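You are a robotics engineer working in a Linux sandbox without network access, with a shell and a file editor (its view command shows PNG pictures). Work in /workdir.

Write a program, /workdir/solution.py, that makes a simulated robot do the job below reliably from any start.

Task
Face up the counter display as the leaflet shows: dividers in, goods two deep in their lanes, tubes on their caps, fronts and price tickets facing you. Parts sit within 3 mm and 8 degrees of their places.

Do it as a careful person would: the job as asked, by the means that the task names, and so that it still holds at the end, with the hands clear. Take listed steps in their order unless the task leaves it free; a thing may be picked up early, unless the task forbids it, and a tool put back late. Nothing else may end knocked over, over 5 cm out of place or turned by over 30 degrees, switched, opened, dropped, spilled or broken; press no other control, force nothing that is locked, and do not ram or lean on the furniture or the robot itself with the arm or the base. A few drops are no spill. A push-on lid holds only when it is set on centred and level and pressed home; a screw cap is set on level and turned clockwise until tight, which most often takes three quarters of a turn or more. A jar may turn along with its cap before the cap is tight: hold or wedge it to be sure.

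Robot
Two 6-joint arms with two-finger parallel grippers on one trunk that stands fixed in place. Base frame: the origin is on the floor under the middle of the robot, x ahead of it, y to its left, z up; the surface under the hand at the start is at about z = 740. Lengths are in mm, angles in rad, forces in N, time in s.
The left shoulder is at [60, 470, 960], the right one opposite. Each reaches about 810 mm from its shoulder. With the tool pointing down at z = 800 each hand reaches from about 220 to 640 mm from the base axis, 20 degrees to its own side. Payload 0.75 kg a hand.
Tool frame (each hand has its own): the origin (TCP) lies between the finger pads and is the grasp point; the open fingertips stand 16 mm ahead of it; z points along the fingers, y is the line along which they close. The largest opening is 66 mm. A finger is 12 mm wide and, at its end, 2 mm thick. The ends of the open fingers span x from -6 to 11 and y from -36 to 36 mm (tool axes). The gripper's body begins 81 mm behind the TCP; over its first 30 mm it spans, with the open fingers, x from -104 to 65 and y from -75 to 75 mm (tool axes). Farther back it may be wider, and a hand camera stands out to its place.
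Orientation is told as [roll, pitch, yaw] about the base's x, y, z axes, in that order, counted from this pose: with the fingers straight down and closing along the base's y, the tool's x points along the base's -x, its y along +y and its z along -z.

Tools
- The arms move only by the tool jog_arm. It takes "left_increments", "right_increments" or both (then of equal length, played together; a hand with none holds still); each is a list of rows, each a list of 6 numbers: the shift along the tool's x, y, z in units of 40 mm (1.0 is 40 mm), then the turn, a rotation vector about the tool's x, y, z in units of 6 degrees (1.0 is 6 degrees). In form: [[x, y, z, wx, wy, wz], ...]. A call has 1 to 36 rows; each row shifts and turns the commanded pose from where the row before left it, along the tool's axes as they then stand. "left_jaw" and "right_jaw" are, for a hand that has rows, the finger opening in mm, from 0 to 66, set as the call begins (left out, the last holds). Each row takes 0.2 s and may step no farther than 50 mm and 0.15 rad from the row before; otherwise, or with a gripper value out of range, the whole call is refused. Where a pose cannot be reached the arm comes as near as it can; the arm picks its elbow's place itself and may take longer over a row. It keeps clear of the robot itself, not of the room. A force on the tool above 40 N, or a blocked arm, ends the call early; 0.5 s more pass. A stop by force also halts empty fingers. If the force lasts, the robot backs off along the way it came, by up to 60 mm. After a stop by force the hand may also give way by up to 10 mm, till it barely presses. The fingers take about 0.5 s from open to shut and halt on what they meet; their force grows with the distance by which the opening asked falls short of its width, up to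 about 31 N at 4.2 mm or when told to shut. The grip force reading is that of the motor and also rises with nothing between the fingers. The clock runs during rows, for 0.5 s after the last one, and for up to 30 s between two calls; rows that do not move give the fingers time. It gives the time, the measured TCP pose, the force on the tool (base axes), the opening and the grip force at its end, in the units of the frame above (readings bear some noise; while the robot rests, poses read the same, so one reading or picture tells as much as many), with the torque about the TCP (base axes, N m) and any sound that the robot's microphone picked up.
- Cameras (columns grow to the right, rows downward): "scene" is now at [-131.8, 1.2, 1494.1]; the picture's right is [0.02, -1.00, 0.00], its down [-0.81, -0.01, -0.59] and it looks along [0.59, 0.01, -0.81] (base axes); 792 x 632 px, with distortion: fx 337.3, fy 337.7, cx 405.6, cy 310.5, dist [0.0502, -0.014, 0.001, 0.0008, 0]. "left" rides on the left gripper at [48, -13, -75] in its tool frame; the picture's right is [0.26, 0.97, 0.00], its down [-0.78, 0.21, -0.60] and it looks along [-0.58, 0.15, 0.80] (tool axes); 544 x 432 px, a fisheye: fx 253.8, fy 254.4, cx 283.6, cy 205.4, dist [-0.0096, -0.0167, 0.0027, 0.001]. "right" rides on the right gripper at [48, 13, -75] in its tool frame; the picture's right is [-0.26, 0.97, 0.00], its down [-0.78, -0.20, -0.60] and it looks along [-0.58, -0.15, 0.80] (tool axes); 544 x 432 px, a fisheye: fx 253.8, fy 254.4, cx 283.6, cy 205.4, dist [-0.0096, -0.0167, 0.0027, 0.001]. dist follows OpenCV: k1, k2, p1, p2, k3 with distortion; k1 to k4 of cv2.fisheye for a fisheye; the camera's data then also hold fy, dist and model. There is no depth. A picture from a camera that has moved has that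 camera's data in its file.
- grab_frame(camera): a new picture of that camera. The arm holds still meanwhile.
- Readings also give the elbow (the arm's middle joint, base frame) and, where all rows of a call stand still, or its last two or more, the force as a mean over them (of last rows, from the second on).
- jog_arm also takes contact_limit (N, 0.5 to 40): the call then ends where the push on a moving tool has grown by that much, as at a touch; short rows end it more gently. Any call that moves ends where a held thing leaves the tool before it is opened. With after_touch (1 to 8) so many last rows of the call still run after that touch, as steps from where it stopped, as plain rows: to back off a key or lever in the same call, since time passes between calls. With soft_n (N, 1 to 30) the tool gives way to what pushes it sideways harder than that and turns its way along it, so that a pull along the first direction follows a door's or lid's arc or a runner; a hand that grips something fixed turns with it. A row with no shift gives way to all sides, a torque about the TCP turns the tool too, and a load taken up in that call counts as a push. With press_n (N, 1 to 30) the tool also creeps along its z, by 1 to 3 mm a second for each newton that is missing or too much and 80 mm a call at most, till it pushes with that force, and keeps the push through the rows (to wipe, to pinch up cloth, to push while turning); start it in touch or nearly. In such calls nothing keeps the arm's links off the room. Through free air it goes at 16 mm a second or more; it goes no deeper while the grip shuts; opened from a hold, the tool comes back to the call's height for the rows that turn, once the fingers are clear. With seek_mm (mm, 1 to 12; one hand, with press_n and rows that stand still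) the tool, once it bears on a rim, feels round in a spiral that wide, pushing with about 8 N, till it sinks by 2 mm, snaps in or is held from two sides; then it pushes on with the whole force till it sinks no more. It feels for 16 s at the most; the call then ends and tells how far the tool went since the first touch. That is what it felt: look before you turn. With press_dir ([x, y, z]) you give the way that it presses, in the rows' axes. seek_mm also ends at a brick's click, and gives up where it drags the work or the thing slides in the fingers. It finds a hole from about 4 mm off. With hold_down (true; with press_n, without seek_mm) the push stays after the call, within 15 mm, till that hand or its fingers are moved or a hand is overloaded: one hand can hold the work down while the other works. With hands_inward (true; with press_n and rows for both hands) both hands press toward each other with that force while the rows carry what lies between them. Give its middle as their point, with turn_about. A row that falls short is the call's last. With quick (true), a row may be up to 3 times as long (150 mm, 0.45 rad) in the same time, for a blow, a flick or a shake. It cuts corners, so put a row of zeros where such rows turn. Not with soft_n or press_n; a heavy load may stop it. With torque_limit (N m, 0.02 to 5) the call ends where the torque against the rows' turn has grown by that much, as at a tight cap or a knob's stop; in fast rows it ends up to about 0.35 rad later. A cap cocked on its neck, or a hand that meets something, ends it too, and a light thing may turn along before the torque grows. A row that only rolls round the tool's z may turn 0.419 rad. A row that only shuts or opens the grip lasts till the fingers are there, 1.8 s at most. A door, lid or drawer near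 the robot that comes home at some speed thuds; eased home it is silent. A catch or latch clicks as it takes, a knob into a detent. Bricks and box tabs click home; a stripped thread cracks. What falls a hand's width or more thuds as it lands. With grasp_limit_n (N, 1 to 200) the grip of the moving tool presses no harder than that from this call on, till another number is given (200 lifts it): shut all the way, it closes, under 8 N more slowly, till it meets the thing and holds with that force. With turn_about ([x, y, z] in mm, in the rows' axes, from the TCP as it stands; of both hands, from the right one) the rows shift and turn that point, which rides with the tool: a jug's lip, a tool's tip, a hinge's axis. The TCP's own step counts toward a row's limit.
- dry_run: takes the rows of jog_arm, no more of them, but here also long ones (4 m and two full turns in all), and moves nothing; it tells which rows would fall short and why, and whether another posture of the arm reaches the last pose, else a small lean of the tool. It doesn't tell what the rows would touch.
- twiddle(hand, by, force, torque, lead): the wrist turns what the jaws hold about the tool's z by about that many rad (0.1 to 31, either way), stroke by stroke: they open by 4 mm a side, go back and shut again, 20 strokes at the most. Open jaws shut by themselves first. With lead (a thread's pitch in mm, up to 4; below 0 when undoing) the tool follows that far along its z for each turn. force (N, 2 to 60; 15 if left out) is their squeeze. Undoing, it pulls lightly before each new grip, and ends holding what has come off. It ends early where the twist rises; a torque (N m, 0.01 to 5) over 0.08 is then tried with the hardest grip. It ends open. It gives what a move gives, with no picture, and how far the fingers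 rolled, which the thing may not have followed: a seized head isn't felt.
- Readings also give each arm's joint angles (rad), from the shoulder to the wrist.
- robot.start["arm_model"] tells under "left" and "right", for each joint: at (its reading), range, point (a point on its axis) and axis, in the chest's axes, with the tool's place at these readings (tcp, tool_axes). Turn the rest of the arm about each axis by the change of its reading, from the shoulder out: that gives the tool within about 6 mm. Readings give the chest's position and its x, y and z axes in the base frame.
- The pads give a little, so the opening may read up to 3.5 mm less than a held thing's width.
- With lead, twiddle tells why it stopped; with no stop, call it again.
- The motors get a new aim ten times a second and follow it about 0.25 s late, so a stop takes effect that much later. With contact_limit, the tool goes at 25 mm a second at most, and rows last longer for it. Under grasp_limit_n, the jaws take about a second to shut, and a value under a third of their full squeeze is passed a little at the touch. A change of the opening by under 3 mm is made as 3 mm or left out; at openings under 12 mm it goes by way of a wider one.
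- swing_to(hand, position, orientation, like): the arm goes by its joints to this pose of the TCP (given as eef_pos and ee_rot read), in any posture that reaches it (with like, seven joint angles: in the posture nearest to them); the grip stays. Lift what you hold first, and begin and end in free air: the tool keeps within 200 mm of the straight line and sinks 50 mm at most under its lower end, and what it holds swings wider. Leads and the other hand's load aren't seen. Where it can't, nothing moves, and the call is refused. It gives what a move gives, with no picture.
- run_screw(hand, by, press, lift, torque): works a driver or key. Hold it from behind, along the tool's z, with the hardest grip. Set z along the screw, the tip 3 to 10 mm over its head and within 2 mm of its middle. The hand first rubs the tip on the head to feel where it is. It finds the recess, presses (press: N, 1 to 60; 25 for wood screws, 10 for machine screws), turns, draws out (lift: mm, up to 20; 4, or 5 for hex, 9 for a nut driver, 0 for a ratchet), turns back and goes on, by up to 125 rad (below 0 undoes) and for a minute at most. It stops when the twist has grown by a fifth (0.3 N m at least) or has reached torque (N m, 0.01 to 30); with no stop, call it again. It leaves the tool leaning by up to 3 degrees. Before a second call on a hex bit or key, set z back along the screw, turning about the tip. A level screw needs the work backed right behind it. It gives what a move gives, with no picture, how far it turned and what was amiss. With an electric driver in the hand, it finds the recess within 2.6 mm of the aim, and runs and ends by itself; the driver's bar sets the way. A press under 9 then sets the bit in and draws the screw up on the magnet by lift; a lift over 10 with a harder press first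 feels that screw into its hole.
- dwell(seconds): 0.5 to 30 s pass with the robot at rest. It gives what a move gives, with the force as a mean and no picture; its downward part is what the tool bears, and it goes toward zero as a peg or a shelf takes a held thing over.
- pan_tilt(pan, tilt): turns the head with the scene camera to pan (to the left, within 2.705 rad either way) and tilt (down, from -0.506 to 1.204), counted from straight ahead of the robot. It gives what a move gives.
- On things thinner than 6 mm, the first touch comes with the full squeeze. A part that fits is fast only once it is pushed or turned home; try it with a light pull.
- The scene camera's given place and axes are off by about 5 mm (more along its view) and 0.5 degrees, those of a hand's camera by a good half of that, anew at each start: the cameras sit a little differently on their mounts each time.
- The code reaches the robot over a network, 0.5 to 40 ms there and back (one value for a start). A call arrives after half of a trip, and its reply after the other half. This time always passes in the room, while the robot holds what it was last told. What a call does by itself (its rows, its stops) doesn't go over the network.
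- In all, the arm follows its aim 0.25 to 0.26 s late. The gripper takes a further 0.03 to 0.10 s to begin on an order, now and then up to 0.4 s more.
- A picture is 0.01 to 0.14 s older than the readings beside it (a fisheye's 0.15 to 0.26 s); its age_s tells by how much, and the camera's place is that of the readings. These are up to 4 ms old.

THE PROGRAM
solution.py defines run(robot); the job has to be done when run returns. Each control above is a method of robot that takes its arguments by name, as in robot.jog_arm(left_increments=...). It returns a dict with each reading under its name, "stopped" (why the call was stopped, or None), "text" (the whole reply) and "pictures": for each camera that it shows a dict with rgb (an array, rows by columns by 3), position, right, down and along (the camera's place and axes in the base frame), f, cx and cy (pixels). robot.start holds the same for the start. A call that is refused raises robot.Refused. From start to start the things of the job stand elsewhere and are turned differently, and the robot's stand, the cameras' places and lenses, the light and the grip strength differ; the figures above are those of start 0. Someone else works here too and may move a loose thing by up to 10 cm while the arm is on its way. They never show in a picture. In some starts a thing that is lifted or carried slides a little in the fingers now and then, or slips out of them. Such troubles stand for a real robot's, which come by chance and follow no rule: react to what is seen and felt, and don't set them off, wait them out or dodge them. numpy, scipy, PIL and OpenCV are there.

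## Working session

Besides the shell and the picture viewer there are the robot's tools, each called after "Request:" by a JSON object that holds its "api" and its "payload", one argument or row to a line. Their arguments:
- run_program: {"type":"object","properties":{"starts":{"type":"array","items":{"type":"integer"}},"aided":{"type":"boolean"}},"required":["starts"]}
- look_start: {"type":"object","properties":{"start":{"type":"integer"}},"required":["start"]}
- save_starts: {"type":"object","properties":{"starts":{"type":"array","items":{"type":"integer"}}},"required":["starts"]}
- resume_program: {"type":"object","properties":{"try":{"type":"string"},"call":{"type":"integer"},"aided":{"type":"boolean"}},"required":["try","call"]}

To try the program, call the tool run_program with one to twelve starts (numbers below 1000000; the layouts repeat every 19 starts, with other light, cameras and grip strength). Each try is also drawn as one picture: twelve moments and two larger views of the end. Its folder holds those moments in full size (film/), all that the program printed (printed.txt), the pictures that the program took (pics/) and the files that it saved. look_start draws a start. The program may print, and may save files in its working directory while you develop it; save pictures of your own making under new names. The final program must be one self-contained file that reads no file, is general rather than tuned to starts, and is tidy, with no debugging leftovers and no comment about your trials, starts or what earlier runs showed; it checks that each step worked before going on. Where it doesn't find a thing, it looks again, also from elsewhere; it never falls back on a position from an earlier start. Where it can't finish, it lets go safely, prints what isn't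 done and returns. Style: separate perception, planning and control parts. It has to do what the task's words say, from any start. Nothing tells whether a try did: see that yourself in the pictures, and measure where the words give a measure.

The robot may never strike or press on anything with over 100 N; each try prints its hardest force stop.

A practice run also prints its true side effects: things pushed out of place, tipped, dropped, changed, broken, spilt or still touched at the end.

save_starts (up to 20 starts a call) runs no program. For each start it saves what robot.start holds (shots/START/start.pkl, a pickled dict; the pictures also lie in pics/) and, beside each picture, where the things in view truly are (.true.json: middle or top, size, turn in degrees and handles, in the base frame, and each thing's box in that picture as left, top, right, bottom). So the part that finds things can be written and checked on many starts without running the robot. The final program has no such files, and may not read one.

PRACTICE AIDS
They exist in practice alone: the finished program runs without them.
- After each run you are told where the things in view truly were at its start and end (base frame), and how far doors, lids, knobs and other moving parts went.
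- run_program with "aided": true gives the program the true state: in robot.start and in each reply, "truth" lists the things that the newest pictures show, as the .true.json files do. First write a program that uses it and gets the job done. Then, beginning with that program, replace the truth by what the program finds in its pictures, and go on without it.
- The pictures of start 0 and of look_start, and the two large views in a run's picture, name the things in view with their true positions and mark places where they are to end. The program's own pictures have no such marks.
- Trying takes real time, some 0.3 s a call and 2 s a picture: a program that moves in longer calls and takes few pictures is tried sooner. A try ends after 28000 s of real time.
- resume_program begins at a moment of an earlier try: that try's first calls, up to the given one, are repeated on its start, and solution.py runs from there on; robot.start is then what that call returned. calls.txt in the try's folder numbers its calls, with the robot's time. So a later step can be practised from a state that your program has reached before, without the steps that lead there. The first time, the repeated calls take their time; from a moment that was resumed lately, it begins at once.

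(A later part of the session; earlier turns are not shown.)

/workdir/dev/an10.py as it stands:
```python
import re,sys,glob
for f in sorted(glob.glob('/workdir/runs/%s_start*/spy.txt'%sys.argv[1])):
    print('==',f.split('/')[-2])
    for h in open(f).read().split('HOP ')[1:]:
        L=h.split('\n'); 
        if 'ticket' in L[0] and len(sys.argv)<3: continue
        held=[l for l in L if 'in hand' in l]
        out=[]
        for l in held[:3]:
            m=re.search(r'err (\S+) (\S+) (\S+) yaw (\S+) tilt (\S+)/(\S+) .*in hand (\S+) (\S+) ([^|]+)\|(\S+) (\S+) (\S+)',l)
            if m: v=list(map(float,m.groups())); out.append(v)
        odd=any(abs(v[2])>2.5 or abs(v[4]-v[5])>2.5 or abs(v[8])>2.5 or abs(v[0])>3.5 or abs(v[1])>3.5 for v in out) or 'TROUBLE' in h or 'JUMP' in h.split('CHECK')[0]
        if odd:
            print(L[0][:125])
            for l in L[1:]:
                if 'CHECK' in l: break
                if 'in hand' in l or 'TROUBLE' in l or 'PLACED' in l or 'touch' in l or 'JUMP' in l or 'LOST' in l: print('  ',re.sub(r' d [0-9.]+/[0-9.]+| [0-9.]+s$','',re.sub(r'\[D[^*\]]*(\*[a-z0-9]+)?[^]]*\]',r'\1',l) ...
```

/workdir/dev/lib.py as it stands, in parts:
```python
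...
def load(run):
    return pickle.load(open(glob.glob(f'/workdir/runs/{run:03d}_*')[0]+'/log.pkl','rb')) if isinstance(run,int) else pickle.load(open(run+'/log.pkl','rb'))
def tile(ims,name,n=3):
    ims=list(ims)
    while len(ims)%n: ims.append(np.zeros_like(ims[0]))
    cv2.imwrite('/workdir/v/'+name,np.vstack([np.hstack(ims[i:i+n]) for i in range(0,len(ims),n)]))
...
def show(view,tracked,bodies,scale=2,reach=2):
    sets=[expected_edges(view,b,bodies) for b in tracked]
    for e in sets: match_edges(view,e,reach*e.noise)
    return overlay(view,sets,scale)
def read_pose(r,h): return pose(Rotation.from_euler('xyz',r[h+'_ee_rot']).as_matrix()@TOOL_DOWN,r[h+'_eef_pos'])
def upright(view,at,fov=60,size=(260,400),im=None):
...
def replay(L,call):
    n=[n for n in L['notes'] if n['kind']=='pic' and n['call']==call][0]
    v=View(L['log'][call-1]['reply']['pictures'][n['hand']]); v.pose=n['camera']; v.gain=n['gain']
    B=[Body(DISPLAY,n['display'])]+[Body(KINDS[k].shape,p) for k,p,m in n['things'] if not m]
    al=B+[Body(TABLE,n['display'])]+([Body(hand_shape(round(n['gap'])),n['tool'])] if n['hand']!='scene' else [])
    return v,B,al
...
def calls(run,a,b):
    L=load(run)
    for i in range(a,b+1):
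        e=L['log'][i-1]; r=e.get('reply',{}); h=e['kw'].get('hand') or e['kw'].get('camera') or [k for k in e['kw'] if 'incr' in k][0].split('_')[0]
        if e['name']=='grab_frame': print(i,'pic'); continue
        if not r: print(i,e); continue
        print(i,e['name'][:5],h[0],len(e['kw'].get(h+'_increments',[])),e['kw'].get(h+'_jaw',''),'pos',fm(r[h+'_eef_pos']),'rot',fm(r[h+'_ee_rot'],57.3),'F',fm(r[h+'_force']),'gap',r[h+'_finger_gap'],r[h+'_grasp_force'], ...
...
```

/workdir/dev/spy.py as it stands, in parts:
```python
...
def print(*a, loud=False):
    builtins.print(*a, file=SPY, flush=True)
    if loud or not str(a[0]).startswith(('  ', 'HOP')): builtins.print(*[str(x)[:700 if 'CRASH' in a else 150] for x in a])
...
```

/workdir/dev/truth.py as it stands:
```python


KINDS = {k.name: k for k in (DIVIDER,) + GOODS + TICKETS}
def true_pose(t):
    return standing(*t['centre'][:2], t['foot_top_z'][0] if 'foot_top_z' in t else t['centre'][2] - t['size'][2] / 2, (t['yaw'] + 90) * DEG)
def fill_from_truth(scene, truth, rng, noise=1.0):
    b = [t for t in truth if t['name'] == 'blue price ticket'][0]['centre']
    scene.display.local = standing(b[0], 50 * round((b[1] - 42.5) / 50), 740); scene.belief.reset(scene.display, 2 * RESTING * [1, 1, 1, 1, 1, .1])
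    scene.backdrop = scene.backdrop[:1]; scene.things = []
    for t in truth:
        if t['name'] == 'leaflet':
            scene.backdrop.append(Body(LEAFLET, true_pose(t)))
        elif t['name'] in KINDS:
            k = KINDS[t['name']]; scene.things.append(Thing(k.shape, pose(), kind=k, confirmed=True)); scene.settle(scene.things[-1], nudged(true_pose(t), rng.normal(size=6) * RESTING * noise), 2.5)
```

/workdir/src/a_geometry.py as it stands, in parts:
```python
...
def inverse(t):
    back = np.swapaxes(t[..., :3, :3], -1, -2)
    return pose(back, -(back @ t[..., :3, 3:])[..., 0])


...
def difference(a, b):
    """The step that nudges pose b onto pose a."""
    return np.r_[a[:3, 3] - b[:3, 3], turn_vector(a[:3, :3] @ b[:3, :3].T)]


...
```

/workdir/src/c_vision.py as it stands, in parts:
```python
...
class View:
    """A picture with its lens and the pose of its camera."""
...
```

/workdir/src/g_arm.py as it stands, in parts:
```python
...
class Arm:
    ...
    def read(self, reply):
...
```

```bash
cd /workdir && python dev/an10.py 018 | awk '/== 018_start3/{f=1} f' | sed -E 's/ in hand / ih /; s/  +/ /g' | cut -c1-130
```

```text
== 018_start3
#51 t=108 lane divider [401. 128.] -> groove 2 ( 168 0 0) l h 47 tilt 15 az 0 lift 30 tw 0 lean 0 cost 
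 #60 l *ld96 err 0.9 -1.7 1.0 yaw -0.3 tilt 0/0.4 at 40.6 17.2 78.5 ih -0.2 0.1 -0.1|0.3 0.2 0.1
 #63 l *ld80 err 1.0 -3.0 -14.0 yaw 1.5 tilt 0/8.5 at 160.9 -1.1 93.8 ih -6.5 2.4 13.6|2.2 7.8 -0.9 [ld JUMP 15]
 #65 l err -2.0 -3.5 -14.7 yaw 1.0 tilt 8/0.2 at 168.0 -0.5 40.8 ih -6.5 2.4 13.6|2.2 7.8 -0.9
 #73 l err -1.2 -3.2 -14.7 yaw 1.1 tilt 8/0.5 at 168.9 -1.0 32.8 ih -6.5 2.4 13.6|2.2 7.8 -0.9
 #76 l err -1.8 -2.6 -14.6 yaw 1.8 tilt 8/0.4 at 168.3 -0.6 16.9 ih -6.5 2.4 13.6|2.2 7.8 -0.9
 PLACED believed 0.0 0.0 -0.1 -0/0 true -1.0 1.0 -0.5 0/0
#81 t=158 lane divider [ 331. -163.] -> groove 3 ( 168 -80 180) l h 47 tilt 42 az 180 lift 30 tw 0 lean 0 cos
 #91 l *ld87 err 0.3 -0.6 -0.2 yaw 0.1 tilt 0/0.5 at -40.7 -227.3 66.3 ih -0.9 -0.0 1.5|0.2 -0.4 0.1
 #95 l *ld64 err 1.6 -0.2 3.6 yaw 0.2 tilt 1/0.3 at 134.6 -78.0 95.1 ih -1.0 -0.1 1.6|0.2 -0.4 0.1
 #97 l err 0.7 1.2 1.4 yaw 0.1 tilt 1/0.3 at 168.5 -77.6 39.9 ih -1.0 -0.1 1.6|0.2 -0.4 0.1
 #101 l err 1.2 -0.4 3.4 yaw -0.2 tilt 1/0.5 at 169.1 -81.6 34.9 ih -1.0 -0.1 1.6|0.2 -0.4 0.1
 #104 l err 2.5 -0.2 2.5 yaw -0.0 tilt 0/0.8 at 169.7 -80.1 23.0 ih -1.0 -0.1 1.6|0.2 -0.4 0.1
 #108 l err 1.9 -0.0 3.0 yaw -0.2 tilt 1/0.5 at 168.8 -81.2 33.5 ih -1.0 -0.1 1.6|0.2 -0.4 0.1
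 #111 l err 2.2 0.0 3.2 yaw -0.4 tilt 1/1.6 at 171.7 -83.3 32.7 ih -1.0 -0.1 1.6|0.2 -0.4 0.1
 #115 l err 2.1 0.3 3.0 yaw -0.0 tilt 1/0.2 at 168.1 -80.7 33.5 ih -1.0 -0.1 1.6|0.2 -0.4 0.1
 #118 l err 4.1 -0.3 2.1 yaw -0.2 tilt 5/0.9 at 170.4 -80.3 26.6 ih -1.0 -0.1 1.6|0.2 -0.4 0.1
 #123 l err 3.5 -0.4 1.8 yaw 0.2 tilt 6/0.8 at 169.5 -80.7 34.3 ih -1.0 -0.1 1.6|0.2 -0.4 0.1
 #126 l err 3.6 -0.5 1.2 yaw -0.1 tilt 6/0.8 at 169.8 -80.6 26.7 ih -1.0 -0.1 1.6|0.2 -0.4 0.1
 #130 l *ld77 err 0.3 -5.0 -7.3 yaw -0.2 tilt 7/8.2 at -42.5 -225.1 53.5 ih -8.7 1.3 12.1|1.1 -8.4 0.3 [ld JUMP 12]
 #132 l *ld76 err 0.7 -3.3 -7.5 yaw 0.7 tilt 2/0.1 at -29.4 -259.3 12.0 ih -8.6 1.3 11.8|1.1 -8.5 0.4
 touch: pressure 0.9 -> 3.1 in 2, height -6.7 off -1.7 2.1
 TROUBLE #140 the lane divider does not go in
#496 t=966 orange tube [ 664. -120.] -> spot ( -69 90 -111) r h 92 tilt 56 az 30 lift 30 tw 0 lean 0 co
 #507 r err 0.5 -0.1 -1.0 yaw 0.4 tilt 0/0.2 at 275.8 -248.7 57.0 ih -0.9 0.0 1.0|-0.1 -0.1 -0.0
 #509 r err 0.9 -0.8 -2.6 yaw 0.7 tilt 0/0.1 at 301.3 -217.2 10.4 ih -0.9 0.0 1.0|-0.1 -0.1 -0.0
 touch: pressure -0.2 -> 7.5 in 2, height -1.3 off -0.4 0.3
 TROUBLE #517 the right arm finds no free way
== 018_start4
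#120 t=249 lane divider [ 294. -138.] -> groove 3 ( 168 -80 180) l h 47 tilt 42 az 180 lift 30 tw 0 lean 0 co
 #132 l *ld88 err -0.0 -0.3 0.2 yaw -0.2 tilt 1/0.7 at -64.3 -203.0 65.7 ih 0.2 0.0 0.1|0.1 -0.6 -0.0
 #135 l *ld58 err 2.7 0.6 2.1 yaw -0.2 tilt 4/0.3 at 132.7 -77.2 96.6 ih 0.1 -0.1 0.2|0.2 -0.6 -0.0
 #137 l err 2.8 0.3 3.3 yaw 0.1 tilt 4/0.2 at 169.8 -80.7 43.8 ih 0.1 -0.1 0.2|0.2 -0.6 -0.0
 #140 l err 3.3 0.7 2.9 yaw -0.3 tilt 2/0.1 at 169.3 -81.3 34.4 ih 0.1 -0.1 0.2|0.2 -0.6 -0.0
 #143 l err 3.4 0.1 2.1 yaw -0.1 tilt 1/0.5 at 170.6 -79.9 22.6 ih 0.1 -0.1 0.2|0.2 -0.6 -0.0
 #150 l err 4.3 0.3 1.9 yaw 0.1 tilt 1/0.6 at 168.5 -80.5 32.4 ih 0.1 -0.1 0.2|0.2 -0.6 -0.0
 #153 l err 5.1 -0.1 -1.5 yaw 0.1 tilt 5/0.9 at 171.5 -80.1 23.0 ih 0.1 -0.1 0.2|0.2 -0.6 -0.0
 #163 l err 4.8 0.6 -1.4 yaw 0.1 tilt 5/0.9 at 169.7 -80.8 34.1 ih 0.1 -0.1 0.2|0.2 -0.6 -0.0
 #166 l err 5.2 0.7 -2.0 yaw 0.0 tilt 5/0.5 at 170.4 -79.4 23.5 ih 0.1 -0.1 0.2|0.2 -0.6 -0.0
 #176 l err 4.7 0.2 -0.9 yaw -0.0 tilt 5/0.7 at 169.5 -80.1 33.6 ih 0.1 -0.1 0.2|0.2 -0.6 -0.0
 #184 l err 4.1 0.5 -0.7 yaw -0.2 tilt 4/0.5 at 168.9 -80.6 32.8 ih 0.1 -0.1 0.2|0.2 -0.6 -0.0
 #187 l err 5.3 -0.3 -1.5 yaw -0.2 tilt 5/0.8 at 170.6 -80.3 23.0 ih 0.1 -0.1 0.2|0.2 -0.6 -0.0
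 #191 l *ld44 err -0.7 -4.2 -0.6 yaw -0.2 tilt 5/0.6 at -63.8 -203.9 65.9 ih 0.0 -0.1 0.4|0.2 -0.6 -0.0
 #193 l [*ld42] err -0.9 -4.0 -0.1 yaw 0.3 tilt 4/0.3 at -70.9 -238.1 14.4 ih -0.0 -0.1 0.6|0.1 -0.7 -0.1
 touch: pressure -0.3 -> 7.0 in 1, height 3.2 off 0.9 -0.4
 TROUBLE #200 the lane divider does not go in
#303 t=591 white tube [560. 58.] -> back of lane 3 ( 194 -40 0) l h 92 tilt 56 az 0 lift 30 tw 0 lean 0 cost
 #318 l err 0.5 0.3 -0.0 yaw 0.3 tilt 0/0.2 at 153.7 -38.4 116.0 ih -0.5 0.0 -0.2|-0.2 0.3 -0.3
 #320 l err 0.0 0.6 -2.9 yaw 0.2 tilt 0/0.2 at 195.0 -40.2 43.1 ih -0.5 0.0 -0.2|-0.2 0.3 -0.3
 touch: pressure -1.2 -> 4.7 in 2, height -3.0 off -0.3 0.5
 #333 l err -0.1 -0.2 1.5 yaw -0.1 tilt 1/0.6 at 194.9 -41.8 35.5 ih 2.0 -0.0 -1.9|-0.2 0.3 -0.3
 touch: pressure -4.2 -> 8.5 in 2, height 2.4 off 2.9 -3.6
 #341 l err 0.0 0.5 1.6 yaw 0.2 tilt 0/0.2 at 194.5 -41.4 33.6 ih 2.0 -0.0 -1.9|-0.2 0.3 -0.3
 touch: pressure -2.4 -> 4.6 in 1, height 3.0 off -0.2 -1.9
 #346 l err 0.5 -0.6 1.9 yaw -0.6 tilt 0/0.1 at 193.8 -40.4 32.9 ih 2.0 -0.0 -1.9|-0.2 0.3 -0.3
 touch: pressure -1.7 -> 4.3 in 1, height 2.0 off 0.5 -0.1
 PLACED believed -0.4 -0.9 -0.0 2/0 true -0.3 -1.0 0.0 0/0
#375 t=712 navy tube [430. 363.] -> back of lane 2 ( 194 40 0) l h194 tilt 62 az 90 lift 30 tw 0 lean 0 cost
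 #388 l err -0.6 7.9 0.1 yaw -1.7 tilt 6/0.4 at 196.3 85.2 111.1 ih 0.2 0.0 0.1|0.1 0.1 -0.0
 #390 l err 2.9 3.0 -0.8 yaw -1.4 tilt 5/3.3 at 202.0 26.1 72.4 ih 0.2 0.0 0.1|0.1 0.1 -0.0
 touch: pressure 17.2 -> 17.2 in 0, height 42.0 off 13.4 -11.1
 #395 l err -7.3 -2.2 1.2 yaw -1.1 tilt 5/0.3 at 27.3 237.9 52.2 ih 0.2 0.0 0.1|0.1 0.1 -0.0
 #397 l err -7.6 -1.7 1.2 yaw -1.0 tilt 5/0.2 at 64.1 264.7 13.2 ih 0.2 0.0 0.1|0.1 0.1 -0.0
 touch: pressure -0.9 -> 5.4 in 1, height 2.2 off 0.8 3.5
 #402 l *nt58 err 0.5 -0.5 -0.2 yaw 0.4 tilt 0/0.2 at 80.3 268.7 -0.2 [nt JUMP 14]
 TROUBLE #404 the navy tube comes to rest too high
#430 t=841 orange tube [412. 484.] -> back of lane 1 ( 194 120 0) l h184 tilt 50 az 90 lift 30 tw 0 lean 0 cost
 #436 l *ot76 err -0.7 0.4 0.3 yaw 0.3 tilt 0/0.3 at 47.1 385.3 0.3 [gsb JUMP 10]
 #445 l err -0.2 1.5 -0.4 yaw 1.2 tilt 1/0.2 at 191.2 158.7 121.6 ih -0.0 0.0 -0.6|-1.2 0.5 -0.6
 #447 l err -1.5 1.9 -2.6 yaw 0.7 tilt 1/0.1 at 192.9 120.0 45.4 ih -0.0 0.0 -0.6|-1.2 0.5 -0.6
 touch: pressure -2.8 -> 4.0 in 2, height -2.1 off -0.7 -1.2
 #454 l err -0.9 1.0 0.7 yaw 1.1 tilt 1/0.3 at 195.8 119.0 34.7 ih 1.6 -0.0 -1.9|-1.2 0.5 -0.6
 touch: pressure -5.2 -> 4.7 in 2, height 0.9 off -0.0 -1.7
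 #461 l err -1.5 1.0 0.5 yaw 1.1 tilt 1/0.1 at 194.8 119.8 33.5 ih 1.6 -0.0 -1.9|-1.2 0.5 -0.6
 touch: pressure -5.7 -> 4.6 in 2, height 1.2 off 0.1 -1.3
 #467 l err -1.2 0.9 1.0 yaw 1.0 tilt 1/0.1 at 194.3 119.9 32.0 ih 1.6 -0.0 -1.9|-1.2 0.5 -0.6
 touch: pressure -5.5 -> 5.3 in 2, height 1.2 off 0.6 -2.2
 PLACED believed 1.7 -1.4 0.0 -0/0 true 1.7 -2.0 0.0 -1/0
 #476 l [] [gsb JUMP 10]
#478 t=924 orange tube [560. 218.] -> back of lane 1 ( 194 120 0) l h184 tilt 50 az 90 lift 30 tw 0 lean 0 cost
 #491 l err -0.2 3.6 4.8 yaw 0.1 tilt 2/0.4 at 196.7 158.7 121.8 ih -0.5 0.0 0.6|-0.3 0.0 -0.1
 #493 l err -0.1 3.4 3.5 yaw -0.2 tilt 2/0.2 at 193.5 118.4 43.5 ih -0.5 0.0 0.6|-0.3 0.0 -0.1
 touch: pressure 0.3 -> 8.5 in 1, height 4.3 off 0.7 -2.1
 #502 l err -0.9 1.5 0.3 yaw 0.0 tilt 1/0.5 at 195.0 120.0 34.3 ih -3.8 0.0 3.3|-0.3 0.0 -0.1
 touch: pressure -3.6 -> 5.3 in 2, height 0.1 off 0.1 -0.7
 PLACED believed 1.5 -0.8 0.0 0/0 true 1.7 -3.0 0.0 0/0
#597 t=1154 green serum box [396. 609.] -> front of lane 4 ( 137 -120 0) l h116 tilt 62 az 0 lift 30 tw 0 lean 0 cos
 #610 l *gsb74 err -0.0 0.3 -0.4 yaw -179.1 tilt 0/0.7 at 1.5 537.9 54.1 ih -0.2 0.1 1.1|-0.0 -0.3 -0.3
 #614 l *gsb7 err -0.3 -0.6 5.5 yaw 179.8 tilt 3/0.3 at 93.8 -121.3 110.0 ih -0.2 0.1 1.1|-0.0 -0.3 -0.3
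 #616 l *gsb6 err -0.6 -0.2 5.1 yaw 180.0 tilt 3/0.3 at 140.5 -119.9 43.6 ih -0.2 0.1 1.1|-0.0 -0.3 -0.3
 touch: pressure 1.3 -> 10.6 in 1, height 5.4 off 1.7 -1.8
 #627 l *gsb44 err -0.6 -1.0 -0.9 yaw -179.8 tilt 3/0.9 at 137.8 -121.9 35.6 ih -5.4 0.2 3.6|-0.0 -0.3 -0.3
 touch: pressure -1.1 -> 7.9 in 2, height -0.0 off 0.3 -1.4
 #633 l *gsb43 err -0.2 -0.6 -0.9 yaw 179.8 tilt 3/0.5 at 137.2 -120.2 31.6 ih -5.5 0.3 3.7|-0.0 -0.3 -0.2
 touch: pressure -5.6 -> 4.1 in 1, height 5.6 off 2.2 -2.6
 #637 l *gsb45 err 0.3 -0.4 -1.2 yaw -179.8 tilt 2/0.2 at 137.4 -120.1 33.3 ih -5.6 0.3 3.8|-0.0 -0.2 -0.2
 touch: pressure 0.9 -> 4.4 in 1, height -0.4 off 0.6 0.6
 PLACED believed 3.7 0.8 -0.0 0/0 true 3.2 1.0 -0.5 -180/0
#643 t=1238 green serum box [506. -20.] -> front of lane 4 ( 137 -120 0) r h116 tilt 38 az 0 lift 30 tw 0 lean 0 cos
 #658 r *gsb94 err 1.9 -0.1 -0.6 yaw 179.6 tilt 0/0.3 at 111.2 -121.2 99.9 ih 1.3 -0.4 1.1|-0.1 0.7 -0.2
 #660 r *gsb96 err 1.3 0.7 -0.8 yaw -179.9 tilt 0/0.4 at 106.6 -120.1 129.7 ih 1.3 -0.4 1.1|-0.1 0.9 -0.2
 #662 r *gsb98 err 0.9 -0.3 -3.3 yaw 179.8 tilt 1/0.3 at 140.1 -120.2 48.2 ih 1.3 -0.5 1.2|-0.2 1.0 -0.2
 touch: pressure -7.2 -> 3.3 in 3, height -3.3 off 1.4 -0.8
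 #672 r *gsb12 err 1.6 0.5 1.8 yaw -179.7 tilt 1/0.2 at 137.6 -118.3 35.3 ih 3.3 -0.4 -1.4|-0.2 1.0 -0.2
 touch: pressure -4.5 -> 6.7 in 2, height 1.8 off 2.0 0.1
 #678 r *gsb21 err 1.1 0.3 1.8 yaw 179.9 tilt 1/0.2 at 137.8 -119.5 32.3 ih 3.3 -0.4 -1.4|-0.2 1.0 -0.2
 touch: pressure -3.8 -> 8.7 in 2, height 2.4 off 1.6 0.6
 #684 r *gsb52 err 0.6 0.2 1.5 yaw -179.7 tilt 1/0.1 at 136.5 -118.6 32.0 ih 2.5 -0.5 -1.5|-0.2 1.1 -0.1
 #687 r *gsb54 err 0.8 0.5 1.3 yaw -179.7 tilt 1/0.2 at 136.9 -119.6 31.8 ih 2.2 -0.6 -1.5|-0.2 1.3 -0.1
 touch: pressure -3.6 -> 7.5 in 2, height 1.7 off 0.9 -0.1
 PLACED believed -0.6 0.2 -0.0 0/0 true -0.8 0.0 -0.5 -180/0
#731 t=1402 navy tube [ 343. -188.] -> front of lane 2 ( 137 40 0) l h194 tilt 62 az 90 lift 30 tw 0 lean 0 c
 TROUBLE #745 the left arm was stopped: stopped in row 6 (left hand): the held thing left the tool; the commanded pose is now the 
 #747 l [] [nt JUMP 5]
#747 t=1438 navy tube [ 344. -186.] -> front of lane 2 ( 137 40 0) l h194 tilt 62 az 90 lift 30 tw 0 lean 0 c
 #763 l err 0.0 2.0 5.5 yaw -0.6 tilt 2/0.1 at 136.5 86.0 109.5 ih -0.3 0.0 0.0|-0.2 -0.2 -0.2
 #765 l err 0.5 1.8 5.7 yaw 0.1 tilt 2/0.3 at 135.0 43.2 42.7 ih -0.3 0.0 0.0|-0.2 -0.2 -0.2
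 touch: pressure 2.7 -> 12.5 in 1, height 5.8 off 2.3 -4.3
 #770 l err -0.1 1.5 -0.7 yaw -0.1 tilt 2/0.3 at 137.2 40.1 32.3 ih -5.5 0.0 2.7|-0.2 -0.2 -0.2
 touch: pressure -3.1 -> 5.9 in 2, height -0.1 off -1.6 -1.5
 #779 l err -0.8 1.4 -0.5 yaw 0.1 tilt 2/0.3 at 137.8 40.0 33.5 ih -5.5 0.0 2.7|-0.2 -0.2 -0.2
 touch: pressure -4.2 -> 4.7 in 2, height -0.1 off 0.2 -1.2
 PLACED believed 1.9 -3.6 -0.1 1/0 true 2.6 -4.0 0.0 0/0
#786 t=1511 navy tube [504. 136.] -> front of lane 2 ( 137 40 0) l h201 tilt 25 az 90 lift 30 tw 0 lean 0 cos
 #798 l err -1.2 0.1 0.7 yaw 0.3 tilt 1/0.4 at 136.7 64.0 134.7 ih -0.1 0.0 2.0|0.1 -0.2 -0.0
 #800 l err -1.0 0.6 3.4 yaw -0.0 tilt 0/0.1 at 134.3 40.9 42.4 ih -0.1 0.0 2.0|0.1 -0.2 -0.0
 touch: pressure -0.1 -> 7.2 in 1, height 3.4 off 1.5 -0.6
 #807 l err -0.9 0.1 0.2 yaw 0.1 tilt 1/0.7 at 139.4 39.5 35.2 ih -1.5 -0.0 5.0|0.1 -0.2 -0.0
 #811 l err -1.1 -0.2 0.2 yaw -0.2 tilt 1/0.6 at 139.1 39.3 34.2 ih -1.5 -0.0 5.0|0.1 -0.2 -0.0
 #816 l err -0.9 0.5 0.0 yaw -0.2 tilt 1/0.6 at 138.3 39.2 34.0 ih -1.5 -0.0 5.0|0.1 -0.2 -0.0
 touch: pressure -0.3 -> 4.0 in 1, height 0.4 off 0.5 -0.5
 PLACED believed 1.4 -0.1 -0.0 -1/0 true 1.6 0.0 0.0 0/0
== 018_start5
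#21 t=61 lane divider [ 352. -187.] -> groove 2 ( 168 0 180) r h 47 tilt 30 az 180 lift 30 tw 0 lean 0 cost
 #26 r *ld93 err -0.1 0.1 0.6 yaw -0.2 tilt 0/0.2 at -64.2 -35.0 0.1 [ld JUMP 5]
 #32 r *ld92 err -1.0 0.1 0.4 yaw -0.1 tilt 0/0.3 at -80.2 -16.0 72.9 ih -0.9 -0.0 -0.0|-0.1 0.1 -0.1
 #35 r *ld83 err 0.4 -0.0 3.6 yaw -0.1 tilt 3/0.6 at 144.5 1.2 103.1 ih -0.9 -0.0 0.3|-0.0 0.1 -0.1
 #37 r err 0.1 0.3 3.1 yaw -0.2 tilt 3/0.4 at 169.2 -1.7 43.6 ih -0.9 -0.0 0.3|-0.0 0.1 -0.1
 #45 r err 0.6 0.1 3.4 yaw -0.0 tilt 3/0.3 at 169.6 0.2 33.9 ih -0.9 -0.0 0.3|-0.0 0.1 -0.1
 #48 r err 1.2 -0.2 2.0 yaw -0.0 tilt 0/0.5 at 169.3 0.7 22.5 ih -0.9 -0.0 0.3|-0.0 0.1 -0.1
 #56 r err 0.9 -0.6 3.0 yaw -0.2 tilt 1/0.7 at 169.1 0.6 33.5 ih -0.9 -0.0 0.3|-0.0 0.1 -0.1
 #59 r err 1.2 -0.1 2.7 yaw -0.0 tilt 0/0.7 at 169.4 -0.1 22.2 ih -0.9 -0.0 0.3|-0.0 0.1 -0.1
 #69 r err 1.5 -0.0 2.2 yaw 0.1 tilt 1/0.8 at 169.7 1.2 34.7 ih -0.9 -0.0 0.3|-0.0 0.1 -0.1
 #72 r err 1.1 0.1 1.9 yaw -0.1 tilt 0/0.7 at 169.3 0.2 22.4 ih -0.9 -0.0 0.3|-0.0 0.1 -0.1
 #81 r err 1.3 0.4 2.0 yaw 0.2 tilt 0/1.0 at 168.7 0.6 34.5 ih -0.9 -0.0 0.3|-0.0 0.1 -0.1
 #84 r err 1.4 0.2 1.8 yaw -0.1 tilt 0/0.7 at 169.5 0.2 22.3 ih -0.9 -0.0 0.3|-0.0 0.1 -0.1
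 #88 r *ld75 err 0.1 -0.4 3.4 yaw -0.3 tilt 1/0.0 at -78.0 -21.4 71.9 ih -0.9 -0.0 0.4|-0.0 0.1 -0.1
 #90 r *ld74 err 0.5 -0.1 2.6 yaw -0.1 tilt 1/0.1 at -59.6 -39.2 11.1 ih -1.0 0.0 0.5|-0.0 0.1 -0.1
 touch: pressure 0.5 -> 7.0 in 1, height 2.7 off 0.6 -0.1
 TROUBLE #97 the lane divider does not go in
#355 t=657 navy tube [ 642. -428.] -> back of lane 2 ( 194 40 0) r h 92 tilt 68 az 165 lift 30 tw 0 lean 0 co
 #371 r err 0.7 -0.8 -0.6 yaw 0.1 tilt 0/0.2 at 146.7 52.9 102.4 ih -1.3 -0.0 0.9|0.1 -0.2 -0.0
 #373 r err 0.4 -1.1 -0.6 yaw 0.0 tilt 0/0.4 at 193.8 40.4 40.4 ih -1.3 -0.0 0.9|0.1 -0.2 -0.0
 touch: pressure 3.7 -> 3.7 in 0, height 6.6 off -0.1 1.7
 #378 r err 0.4 -0.4 -7.1 yaw -0.8 tilt 0/0.6 at 194.4 41.2 33.9 ih -7.4 0.0 3.3|0.1 -0.2 -0.0
 touch: pressure 0.1 -> 3.1 in 2, height -5.9 off -1.4 -1.8
 #382 r err 0.1 -0.6 -7.5 yaw -0.2 tilt 0/0.7 at 194.1 40.5 33.5 ih -7.4 0.0 3.3|0.1 -0.2 -0.0
 touch: pressure 0.1 -> 7.2 in 3, height -6.8 off -1.4 -2.2
 #387 r err 0.5 -1.2 -6.9 yaw -0.4 tilt 0/0.6 at 194.5 40.7 33.1 ih -7.4 0.0 3.3|0.1 -0.2 -0.0
 touch: pressure -0.5 -> 3.5 in 2, height -4.8 off -1.1 -2.2
 PLACED believed -2.0 -1.5 -0.0 1/0 true -1.3 -1.0 0.0 0/0
#506 t=969 green serum box [513. 340.] -> spot ( -38 294 82) l h116 tilt 0 az 180 lift 30 tw 0 lean 0 cost
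 #516 l [*gsb57] err 1.6 0.7 -0.3 yaw -0.2 tilt 0/0.5 at 100.1 489.2 77.2 ih -0.5 0.1 3.5|-0.2 0.4 0.1
 #519 l [*gsb76] err -0.2 1.3 -0.0 yaw -0.5 tilt 0/0.3 at -39.2 293.3 80.5 ih -0.6 0.2 3.7|-0.2 0.4 0.1
 #521 l [*gsb67] err -0.5 0.6 -0.3 yaw -0.2 tilt 0/0.2 at -37.7 293.5 12.2 ih -0.6 0.2 3.7|-0.1 0.4 0.1
 touch: pressure 0.0 -> 3.6 in 1, height -0.4 off -0.6 1.5
#764 t=1485 orange tube [552. -29.] -> front of lane 1 ( 137 120 0) l h184 tilt 86 az 90 lift 56 tw 0 lean 0 cos
 #775 l err -0.4 0.5 -0.6 yaw -0.1 tilt 0/0.3 at 134.6 171.0 89.4 ih 0.5 0.0 0.6|-0.2 0.2 0.2
 #777 l err -0.3 1.0 -0.3 yaw -0.2 tilt 0/0.3 at 135.2 120.2 40.7 ih 0.5 0.0 0.6|-0.2 0.2 0.2
 touch: pressure 4.2 -> 4.2 in 0, height 7.1 off 3.1 -1.2
 #786 l err -0.4 1.1 -7.4 yaw -0.0 tilt 0/0.5 at 138.3 120.2 32.6 ih -6.6 0.1 1.1|-0.2 0.2 0.2
 #788 l err 0.4 1.0 -7.0 yaw -0.0 tilt 0/0.3 at 137.9 120.0 33.0 ih -6.6 0.1 1.1|-0.2 0.2 0.2
 touch: pressure 1.5 -> 3.6 in 2, height -6.9 off -1.9 0.6
 #792 l err -0.3 1.0 -6.8 yaw 0.0 tilt 0/0.3 at 137.0 119.5 32.2 ih -6.6 0.1 1.1|-0.2 0.2 0.2
 touch: pressure -1.7 -> 5.9 in 3, height -6.5 off -1.9 0.2
 #798 l err -0.0 0.8 -7.2 yaw 0.2 tilt 0/0.2 at 137.1 119.6 31.8 ih -6.6 0.1 1.1|-0.2 0.2 0.2
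 touch: pressure -4.7 -> 3.1 in 3, height -6.6 off -2.1 0.6
 PLACED believed -1.8 -0.2 0.0 -0/0 true -1.4 0.0 0.0 0/0
```

```bash
cd /workdir/dev && cat > /tmp/a.py <<'E'
exec(open('lib.py').read())
for run,cs in (('018_start0',[648]),('018_start2',[76]),('018_start4',[320,447,662,800])):
    L=load('/workdir/runs/'+run)
    for c in cs:
        a,b=L['log'][c-2]['reply'],L['log'][c-1]['reply']; h=L['log'][c-1]['kw']['camera']
        print(run,c,'t',a['t'],b['t'],'pos',a[h+'_eef_pos'],b.get(h+'_eef_pos'),'age',b['pictures'][h].get('age_s'))
    # statistics
    d=[];
    for i,e in enumerate(L['log']):
        if e['name']=='grab_frame' and e['kw']['camera']!='scene':
            h=e['kw']['camera']; p=[x for x in L['log'][:i] if h+'_eef_pos' in x.get('reply',{}) and x['name']!='grab_frame'][-1]['reply']
            if h+'_eef_pos' in e['reply']: d.append(np.subtract(e['reply'][h+'_eef_pos'],p[h+'_eef_pos']))
    d=np.array(d); print(len(d),np.percentile(np.linalg.norm(d,axis=1),[50,80,90,95,99,100]) if len(d) else '')
print(L['log'][319]['reply'].keys())
print(L['log'][319]['reply']['text'][:600])
E
python /tmp/a.py; cat rec.py; grep -n "#64[4-9]\|#66[0-5]" ../runs/018_start0/spy.txt | cut -c1-160
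```

```text
class Recorder:
    def __init__(self, robot):
        self._r, self.log, self.start, self.Refused = robot, [], robot.start, robot.Refused
        self.notes = []
    def __getattr__(self, name):
        f = getattr(self._r, name)
        def call(**kw):
            e = dict(name=name, kw=kw); self.log.append(e)
            try: e['reply'] = f(**kw)
            except self.Refused as x:
                e['refused'] = str(x); print('REFUSED', name, x); raise
            if e['reply'].get('stopped'): print('STOPPED', len(self.log), name, e['reply']['stopped'])
            return e['reply']
        return call
    def note(self, **kw):
        self.notes.append(dict(call=len(self.log), **kw))
    def save(self):
        import pickle
        pickle.dump(dict(start=self.start, log=self.log, notes=self.notes), open('log.pkl', 'wb'))
np.set_printoptions(precision=2, suppress=True, linewidth=170)
297:  #646 l d 1.1/0.3 [D94] err 0.0 -1.2 -0.5 yaw -4.3 tilt 0/0.3 at 99.7 -18.2 111.5 in hand -0.1 0.0 -1.0|-0.1 -0.1 0.0 1.7s
298:  #648 l d 2.5/0.2 [D77] err -0.7 -0.8 -2.8 yaw -3.8 tilt 1/0.1 at 137.6 -40.9 45.2 in hand -0.1 0.0 -1.0|-0.1 -0.1 0.0 1.0s
300:  #661 l d 3.1/0.3 [D78] err -0.2 -1.0 3.2 yaw -4.0 tilt 0/0.5 at 138.6 -41.6 36.2 in hand 2.8 -0.0 -2.5|-0.1 -0.1 0.0 1.2s
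301:  #664 l d 0.1/0.0 [D76] err 0.6 -1.6 3.5 yaw -4.1 tilt 0/0.0 at 136.7 -40.5 33.5 in hand 2.8 -0.0 -2.5|-0.1 -0.1 0.0 1.0sTraceback (most recent call last):
  File "/tmp/a.py", line 6, in <module>
    print(run,c,'t',a['t'],b['t'],'pos',a[h+'_eef_pos'],b.get(h+'_eef_pos'),'age',b['pictures'][h].get('age_s'))
                           ~^^^^^
KeyError: 't'
```

```bash
cd /workdir/dev && cat > /tmp/a.py <<'E'
exec(open('lib.py').read())
L=load('/workdir/runs/018_start0')
r=L['log'][647]['reply']; print(r.keys()); print(r['text'][:500]); print({k:v for k,v in r['pictures']['left'].items() if k!='rgb'})
for run in ('018_start0','018_start2','018_start4'):
    L=load('/workdir/runs/'+run); off=[]
    for i,e in enumerate(L['log']):
        if e['name']=='grab_frame' and e['kw']['camera']!='scene':
            h=e['kw']['camera']; p=[x for x in L['log'][:i] if h+'_eef_pos' in x.get('reply',{})][-1]['reply']
            v=View(e['reply']['pictures'][h]); m=inverse(read_pose(p,h))@v.pose
            m0=inverse(read_pose(L['start'],h))@View(L['start']['pictures'][h]).pose
            d=difference(v.pose,read_pose(p,h)@m0)
            off.append(np.r_[i+1,d[:3],d[3:]*57.3])
    off=np.array(off); n=np.linalg.norm(off[:,1:4],axis=1); print(run,len(n),np.percentile(n,[50,80,90,95,99,100])); print(off[n>1.2])
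E
python /tmp/a.py
```

```text
dict_keys(['stopped', 'text', 'taken', 'truth', 'pictures'])
taken
{'position': array([518.9, -58.4, 957. ]), 'right': array([-0.32, -0.91,  0.25]), 'down': array([-0.89,  0.2 , -0.41]), 'along': array([ 0.32, -0.36, -0.88]), 'f': 253.8, 'cx': 283.6, 'cy': 205.4, 'fy': 254.4, 'dist': array([-0.01, -0.02,  0.  ,  0.  ]), 'model': 'fisheye', 'age_s': 0.239}
018_start0 240 [0.87 2.05 2.38 2.5  2.68 2.82]
[[ 11.    -1.1    0.1   -1.43  -0.07  -0.05  -0.22]
 [ 13.    -1.09  -0.43  -0.73  -0.09  -0.09  -0.13]
 [ 21.    -1.95   0.79  -0.78  -0.19   0.1   -0.1 ]
 [ 29.    -1.    -0.36  -0.94   0.01  -0.03  -0.13]
 [ 31.    -0.66  -0.18  -1.11  -0.01  -0.01  -0.07]
 [ 33.    -0.77   0.2   -1.18  -0.    -0.02  -0.12]
 [ 37.     0.06   1.35  -0.01   0.07  -0.01  -0.06]
 [ 39.     0.14   1.55  -0.3    0.1    0.07  -0.05]
 [ 44.     0.14   1.43  -0.28   0.02   0.12  -0.04]
 [ 47.    -1.79   1.31  -0.27  -0.19   0.06  -0.04]
 [ 49.    -2.1    1.23  -0.44  -0.16   0.01  -0.04]
 [ 54.    -1.87   1.4   -0.27  -0.18   0.03  -0.07]
 [ 57.    -2.09   1.36  -0.23  -0.19   0.11  -0.04]
 [ 60.    -1.8    1.35  -0.17  -0.22   0.05  -0.08]
 [ 62.    -1.96   1.5   -0.15  -0.16   0.02  -0.02]
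 [ 67.    -1.71  -0.19  -0.97  -0.12  -0.13  -0.12]
 [ 69.    -1.56  -0.3   -0.98  -0.06  -0.09  -0.11]
 [ 75.    -1.58   0.2   -0.71  -0.12  -0.02  -0.11]
 [ 78.    -1.76   1.27  -0.97  -0.13   0.08  -0.08]
 [ 80.    -1.82   1.22  -0.76  -0.17   0.04  -0.08]
 [ 84.    -1.87   1.41  -0.85  -0.18   0.03  -0.13]
 [ 87.    -1.96   1.37  -1.02  -0.14   0.06  -0.11]
 [ 90.    -2.01   1.36  -0.81  -0.15   0.02  -0.18]
 [ 92.    -1.96   1.39  -0.65  -0.16   0.02  -0.12]
 [170.    -1.44   1.52  -0.89  -0.13   0.03  -0.12]
 [172.    -1.76   1.56  -1.1   -0.12   0.06  -0.16]
 [179.    -1.82   1.38  -1.31  -0.12   0.03  -0.09]
 [181.    -1.89   1.34  -1.21  -0.12   0.09  -0.07]
 [188.    -1.79   1.28  -1.19  -0.1    0.06  -0.14]
 [193.    -1.75   1.73  -1.26  -0.14   0.07  -0.22]
 [195.    -1.8    1.67  -1.39  -0.11   0.04  -0.15]
 [304.    -0.54   1.26  -0.04  -0.03   0.19  -0.06]
 [306.    -0.7    2.1   -0.17  -0.01   0.14  -0.04]
 [312.    -1.27  -0.19  -0.26  -0.05  -0.12   0.04]
 [326.    -1.72  -0.09  -0.95  -0.13  -0.03  -0.14]
 [328.    -1.44   0.37  -0.89  -0.14  -0.06  -0.15]
 [336.    -1.92   0.55  -0.79  -0.17  -0.03  -0.23]
 [338.    -1.6    0.21  -1.2   -0.13   0.01  -0.13]
 [346.    -1.96   0.22  -1.08  -0.11  -0.06  -0.2 ]
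 [351.    -1.81   0.3   -0.91  -0.17  -0.01  -0.13]
 [353.    -2.22   0.66  -1.28  -0.16  -0.03  -0.17]
 [356.    -1.61   0.15  -0.96  -0.06  -0.02  -0.05]
 [358.    -1.76   0.24  -1.02  -0.15  -0.06  -0.14]
 [364.    -1.82   0.42  -1.07  -0.13  -0.07  -0.13]
 [366.    -1.8    0.23  -0.88  -0.15   0.01  -0.1 ]
 [376.    -1.78   0.46  -0.81  -0.19   0.03  -0.1 ]
 [381.    -1.53   0.44  -0.84  -0.14   0.02  -0.07]
 [383.    -1.61   0.29  -0.9   -0.15  -0.02  -0.11]
 [388.    -0.59   1.85  -0.16  -0.05   0.18  -0.01]
 [390.    -0.63   1.78  -0.3   -0.01   0.19   0.  ]
 [394.    -0.89   2.02   0.23  -0.05   0.17   0.04]
 [396.    -1.53   1.49  -0.17  -0.11   0.1    0.02]
 [398.    -1.64   1.65   0.11  -0.12   0.1   -0.03]
 [403.    -1.71   1.7   -0.01  -0.22   0.14  -0.03]
 [405.    -1.62   1.43  -0.24  -0.2    0.06  -0.08]
 [411.    -1.54   0.06  -0.54  -0.04  -0.08  -0.12]
 [413.    -1.51   0.02  -0.61  -0.14  -0.03  -0.11]
 [418.    -1.06  -0.2   -0.83  -0.17  -0.01  -0.13]
 [421.    -1.57   0.07  -0.87  -0.11  -0.07  -0.18]
 [423.    -1.47  -0.33  -0.84  -0.08  -0.04  -0.11]
 [430.    -1.41  -0.07  -0.96  -0.14  -0.01  -0.13]
 [435.    -1.27  -0.07  -0.83  -0.05  -0.06  -0.08]
 [437.    -1.63  -0.12  -0.77  -0.05  -0.09  -0.16]
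 [441.    -1.49   0.06  -1.19  -0.07  -0.12  -0.03]
 [443.    -1.29  -0.16  -0.99  -0.06  -0.03  -0.11]
 [447.    -1.6   -0.04  -0.8   -0.13  -0.07  -0.12]
 [450.    -1.25  -0.14  -0.95  -0.08  -0.03  -0.09]
 [452.    -1.38  -0.18  -0.77  -0.11  -0.04  -0.08]
 [459.    -1.53   0.04  -0.78  -0.14  -0.05  -0.1 ]
 [462.    -1.38  -0.03  -0.67  -0.05  -0.05  -0.08]
 [464.    -1.47   0.19  -0.94  -0.18  -0.05  -0.09]
 [562.    -0.42   1.38   0.28  -0.     0.1    0.07]
 [564.    -0.36   1.7    0.38  -0.     0.13   0.07]
 [569.    -0.37   1.77   0.31  -0.09   0.17  -0.01]
 [589.    -1.79   1.39  -0.4   -0.2    0.06  -0.1 ]
 [591.    -1.87   1.3   -0.44  -0.16   0.07  -0.04]
 [595.    -2.16   1.16  -0.34  -0.26   0.09  -0.13]
 [597.    -2.01   1.54  -0.44  -0.16   0.04  -0.09]
 [599.    -1.93   1.29  -0.44  -0.15   0.07  -0.05]
 [604.    -1.99   1.34  -0.39  -0.19   0.08  -0.14]
 [609.    -2.     1.44  -0.64  -0.19   0.12  -0.12]
 [611.    -2.09   1.46  -0.67  -0.15   0.1   -0.08]
 [731.    -1.43   0.01  -0.59  -0.05  -0.08  -0.11]
 [733.    -1.61   0.78  -1.02  -0.18   0.05  -0.08]
 [736.    -1.87   1.16  -0.95  -0.16   0.03  -0.16]
 [738.    -1.72   0.97  -1.32  -0.12   0.02  -0.13]
 [745.    -1.52   0.88  -1.2   -0.17   0.07  -0.14]
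 [747.    -1.69   0.69  -0.94  -0.15   0.11  -0.1 ]
 [758.    -1.87   0.85  -0.95  -0.14   0.07  -0.12]
 [765.    -1.55   0.66  -1.18  -0.11  -0.02  -0.05]
 [770.    -1.82   1.14  -1.01  -0.16   0.02  -0.23]
 [772.    -1.83   0.76  -1.01  -0.14   0.06  -0.12]
 [774.    -1.62   0.65  -0.9   -0.12  -0.    -0.12]
 [776.    -1.53   2.08  -0.82  -0.12   0.15  -0.19]
 [794.    -1.53  -0.14  -0.92  -0.04  -0.08  -0.17]
 [796.    -0.49   0.23  -1.33  -0.02  -0.04  -0.14]
 [814.    -1.09  -0.11  -0.77  -0.05  -0.06  -0.15]
 [816.    -1.4    1.56  -0.14  -0.15   0.13  -0.04]
 [840.    -0.88  -0.35  -0.97  -0.05  -0.02  -0.14]
 [846.    -1.64   0.31  -0.88  -0.14  -0.09  -0.17]
 [854.    -0.66  -0.27  -1.16  -0.    -0.07  -0.11]]
018_start2 250 [1.95 2.33 2.59 2.76 2.98 3.05]
[[ 13.    -1.14  -1.58 ...   0.05   0.01   0.08]
 [ 16.    -2.51  -0.27 ...   0.02  -0.09   0.08]
 [ 19.    -1.68  -1.21 ...   0.08  -0.07   0.05]
 ...
 [877.    -2.52   0.35 ...   0.    -0.09   0.06]
 [879.    -2.31   0.89 ...  -0.01  -0.06   0.11]
 [889.    -1.03   0.69 ...  -0.05   0.01   0.02]]
018_start4 309 [0.88 1.27 1.61 1.85 2.03 2.15]
[[  18.      1.47   -1.05   -0.43   -0.01   -0.04   -0.  ]
 [  66.      1.19   -0.61   -0.21   -0.04   -0.07   -0.08]
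 [ 111.     -0.8    -1.22    0.17   -0.13    0.02    0.02]
 [ 113.     -0.8    -1.49   -0.13   -0.08   -0.02    0.05]
 [ 118.     -0.81   -1.03    0.14   -0.07   -0.1     0.03]
 [ 140.      1.09   -0.57   -0.01    0.     -0.09   -0.07]
 [ 150.      1.21   -0.2     0.06    0.04   -0.03   -0.06]
 [ 226.      1.28   -0.02    0.19   -0.02   -0.04   -0.12]
 [ 239.      0.61   -0.78    0.83    0.05   -0.15   -0.04]
 [ 274.      1.12   -0.52    0.48    0.01   -0.     -0.09]
 [ 281.      1.18   -0.25    0.25    0.04   -0.07   -0.06]
 [ 306.      1.03   -0.7    -0.17    0.36    0.09   -0.27]
 [ 341.      1.07   -0.28    0.5     0.02   -0.04   -0.13]
 [ 350.      1.04   -0.49    0.43    0.02   -0.02   -0.03]
 [ 404.      1.16    0.04    0.37    0.04    0.03   -0.02]
 [ 514.      1.35   -1.29    0.4     0.03   -0.04   -0.05]
 [ 516.      1.42   -1.16    0.41    0.05   -0.05    0.05]
 [ 523.      1.25   -1.34    0.24   -0.01   -0.05   -0.03]
 [ 525.      1.06   -1.23    0.53    0.      0.01    0.06]
 [ 530.      1.31   -0.91    0.3     0.03    0.      0.09]
 [ 532.      0.94   -1.01    0.12   -0.01   -0.01    0.  ]
 [ 538.      1.55   -1.12    0.34    0.09   -0.02    0.05]
 [ 540.      1.14   -0.75    0.44    0.07   -0.01    0.01]
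 [ 544.      1.09   -0.79    0.43    0.05   -0.04    0.05]
 [ 547.      1.29   -1.02    0.25    0.05   -0.01   -0.01]
 [ 549.      1.11   -0.79    0.41    0.1    -0.03    0.03]
 [ 555.      1.27   -1.04    0.33    0.09   -0.05   -0.02]
 [ 559.      1.13   -1.1     0.28    0.06   -0.02   -0.02]
 [ 564.      1.11   -0.68    0.41    0.03   -0.01    0.03]
 [ 567.      1.07   -0.96    0.25    0.11   -0.07    0.05]
 [ 569.      1.06   -0.68    0.24   -0.03   -0.03   -0.03]
 [ 579.      1.3    -1.03    0.16    0.11    0.     -0.  ]
 [ 581.      1.4    -0.74    0.12    0.03    0.02    0.11]
 [ 588.      1.1    -0.78    0.27    0.1     0.02    0.09]
 [ 590.      1.55   -0.75    0.24    0.08    0.01    0.12]
 [ 595.      1.59   -1.09    0.29    0.06    0.03    0.08]
 [ 597.      1.21   -0.89    0.26    0.04   -0.01    0.08]
 [ 614.      1.22   -0.22    0.47    0.06   -0.02   -0.08]
 [ 637.      1.08   -0.44    0.47    0.07   -0.08   -0.02]
 [ 650.      0.44   -1.62    0.49   -0.04   -0.08   -0.04]
 [ 652.      0.4    -2.04    0.35   -0.03   -0.15   -0.04]
 [ 658.      0.56   -1.91    0.22    0.03   -0.09    0.08]
 [ 660.      0.65   -1.83    0.62    0.05   -0.13    0.06]
 [ 662.      0.31   -1.83    0.21   -0.04   -0.11    0.06]
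 [ 672.      0.48   -1.86    0.16    0.04   -0.09    0.09]
 [ 678.      0.69   -1.65    0.24    0.01   -0.14    0.  ]
 [ 684.      0.51   -1.78    0.13    0.01   -0.1     0.04]
 [ 687.      0.4    -1.8     0.      0.01   -0.18    0.04]
 [ 692.      0.46   -1.43    0.03   -0.09   -0.07   -0.01]
 [ 694.      0.27   -2.01    0.19   -0.07   -0.1    -0.01]
 [ 723.      0.54   -0.92    0.62    0.06   -0.1     0.  ]
 [ 828.      0.5    -1.94    0.26    0.02   -0.1     0.02]
 [ 830.      0.55   -2.08    0.06   -0.02   -0.09    0.01]
 [ 836.     -0.22   -1.62    0.21   -0.08   -0.1     0.05]
 [ 838.      0.28   -1.93    0.42   -0.09   -0.07    0.03]
 [ 843.     -0.05   -1.61   -0.09   -0.08   -0.12    0.04]
 [ 845.      0.05   -1.74    0.14   -0.08   -0.11    0.01]
 [ 850.      0.69   -0.92    0.43    0.03   -0.15    0.01]
 [ 957.      1.34   -0.64    0.18    0.1    -0.09    0.06]
 [ 959.      1.24   -0.79    0.31   -0.01   -0.02    0.05]
 [ 965.      1.06   -0.64    0.37    0.05   -0.01    0.11]
 [ 968.      0.95   -0.93    0.4     0.     -0.02    0.03]
 [ 970.      1.23   -0.66    0.64    0.01   -0.03   -0.02]
 [ 975.      1.14   -0.7     0.35    0.02   -0.      0.03]
 [ 978.      1.22   -0.64    0.51    0.06    0.02    0.14]
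 [ 981.      1.32   -0.83    0.58    0.06   -0.02    0.07]
 [ 985.      0.76   -0.75    0.62    0.05   -0.06    0.07]
 [ 987.      1.1    -0.88    0.33    0.08   -0.03    0.03]
 [ 989.      0.72   -0.81    0.68    0.06    0.01    0.06]
 [1067.      0.59   -1.5     0.42    0.08   -0.07    0.07]
 [1139.      0.8    -1.43    0.64    0.04   -0.08    0.09]
 [1147.     -0.01   -1.07    0.99    0.04   -0.03    0.13]
 [1149.      0.62   -0.53    0.99    0.04    0.03    0.11]]
```

```bash
cd /workdir/dev && cat > /tmp/a.py <<'E'
exec(open('lib.py').read())
ims=[]
for run,c in (('018_start0',648),('018_start0',661),('018_start2',76),('018_start4',320),('018_start4',333),('018_start4',662)):
    L=load('/workdir/runs/'+run); v,B,al=replay(L,c); im=show(v,B,al,1); cv2.putText(im,run[-1]+' '+str(c),(4,22),0,.7,(0,255,255),2); ims.append(im)
    n=[n for n in L['notes'] if n['kind']=='pic' and n['call']==c][0]; print(c,n['seen'])
tile(ims,'a.png',3)
E
python /tmp/a.py
```

```text
648 {-1: np.float64(0.7703212676339761), 4: np.float64(0.9819757946352462), 5: np.float64(0.8315012566004846), 6: np.float64(0.7911797611158743)}
661 {-1: np.float64(0.7782078980734144), 4: np.float64(0.978808313496593), 5: np.float64(0.7042570593930862), 6: np.float64(0.7955185297467173)}
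76 {-1: np.float64(0.8254632486701837), 5: np.float64(0.9784336600242591), 12: np.float64(0.993459388938371), 14: np.float64(0.7956414076886767)}
320 {-1: np.float64(0.8932743873562948), 8: np.float64(0.6219447759073092)}
333 {-1: np.float64(0.8816679887534384), 8: np.float64(0.6779467100252204)}
662 {-1: np.float64(0.9428571054790807), 0: np.float64(0.8604042644214641), 3: np.float64(1.0), 4: np.float64(0.947048319570247), 5: np.float64(0.8011038890808526), 6: np.float64(0.9754601129905237), 9: np.float64(0.8602154905072604), 13: np.float64(0.8929986541681012), 14: np.float64(0.7858372646276194)}
```

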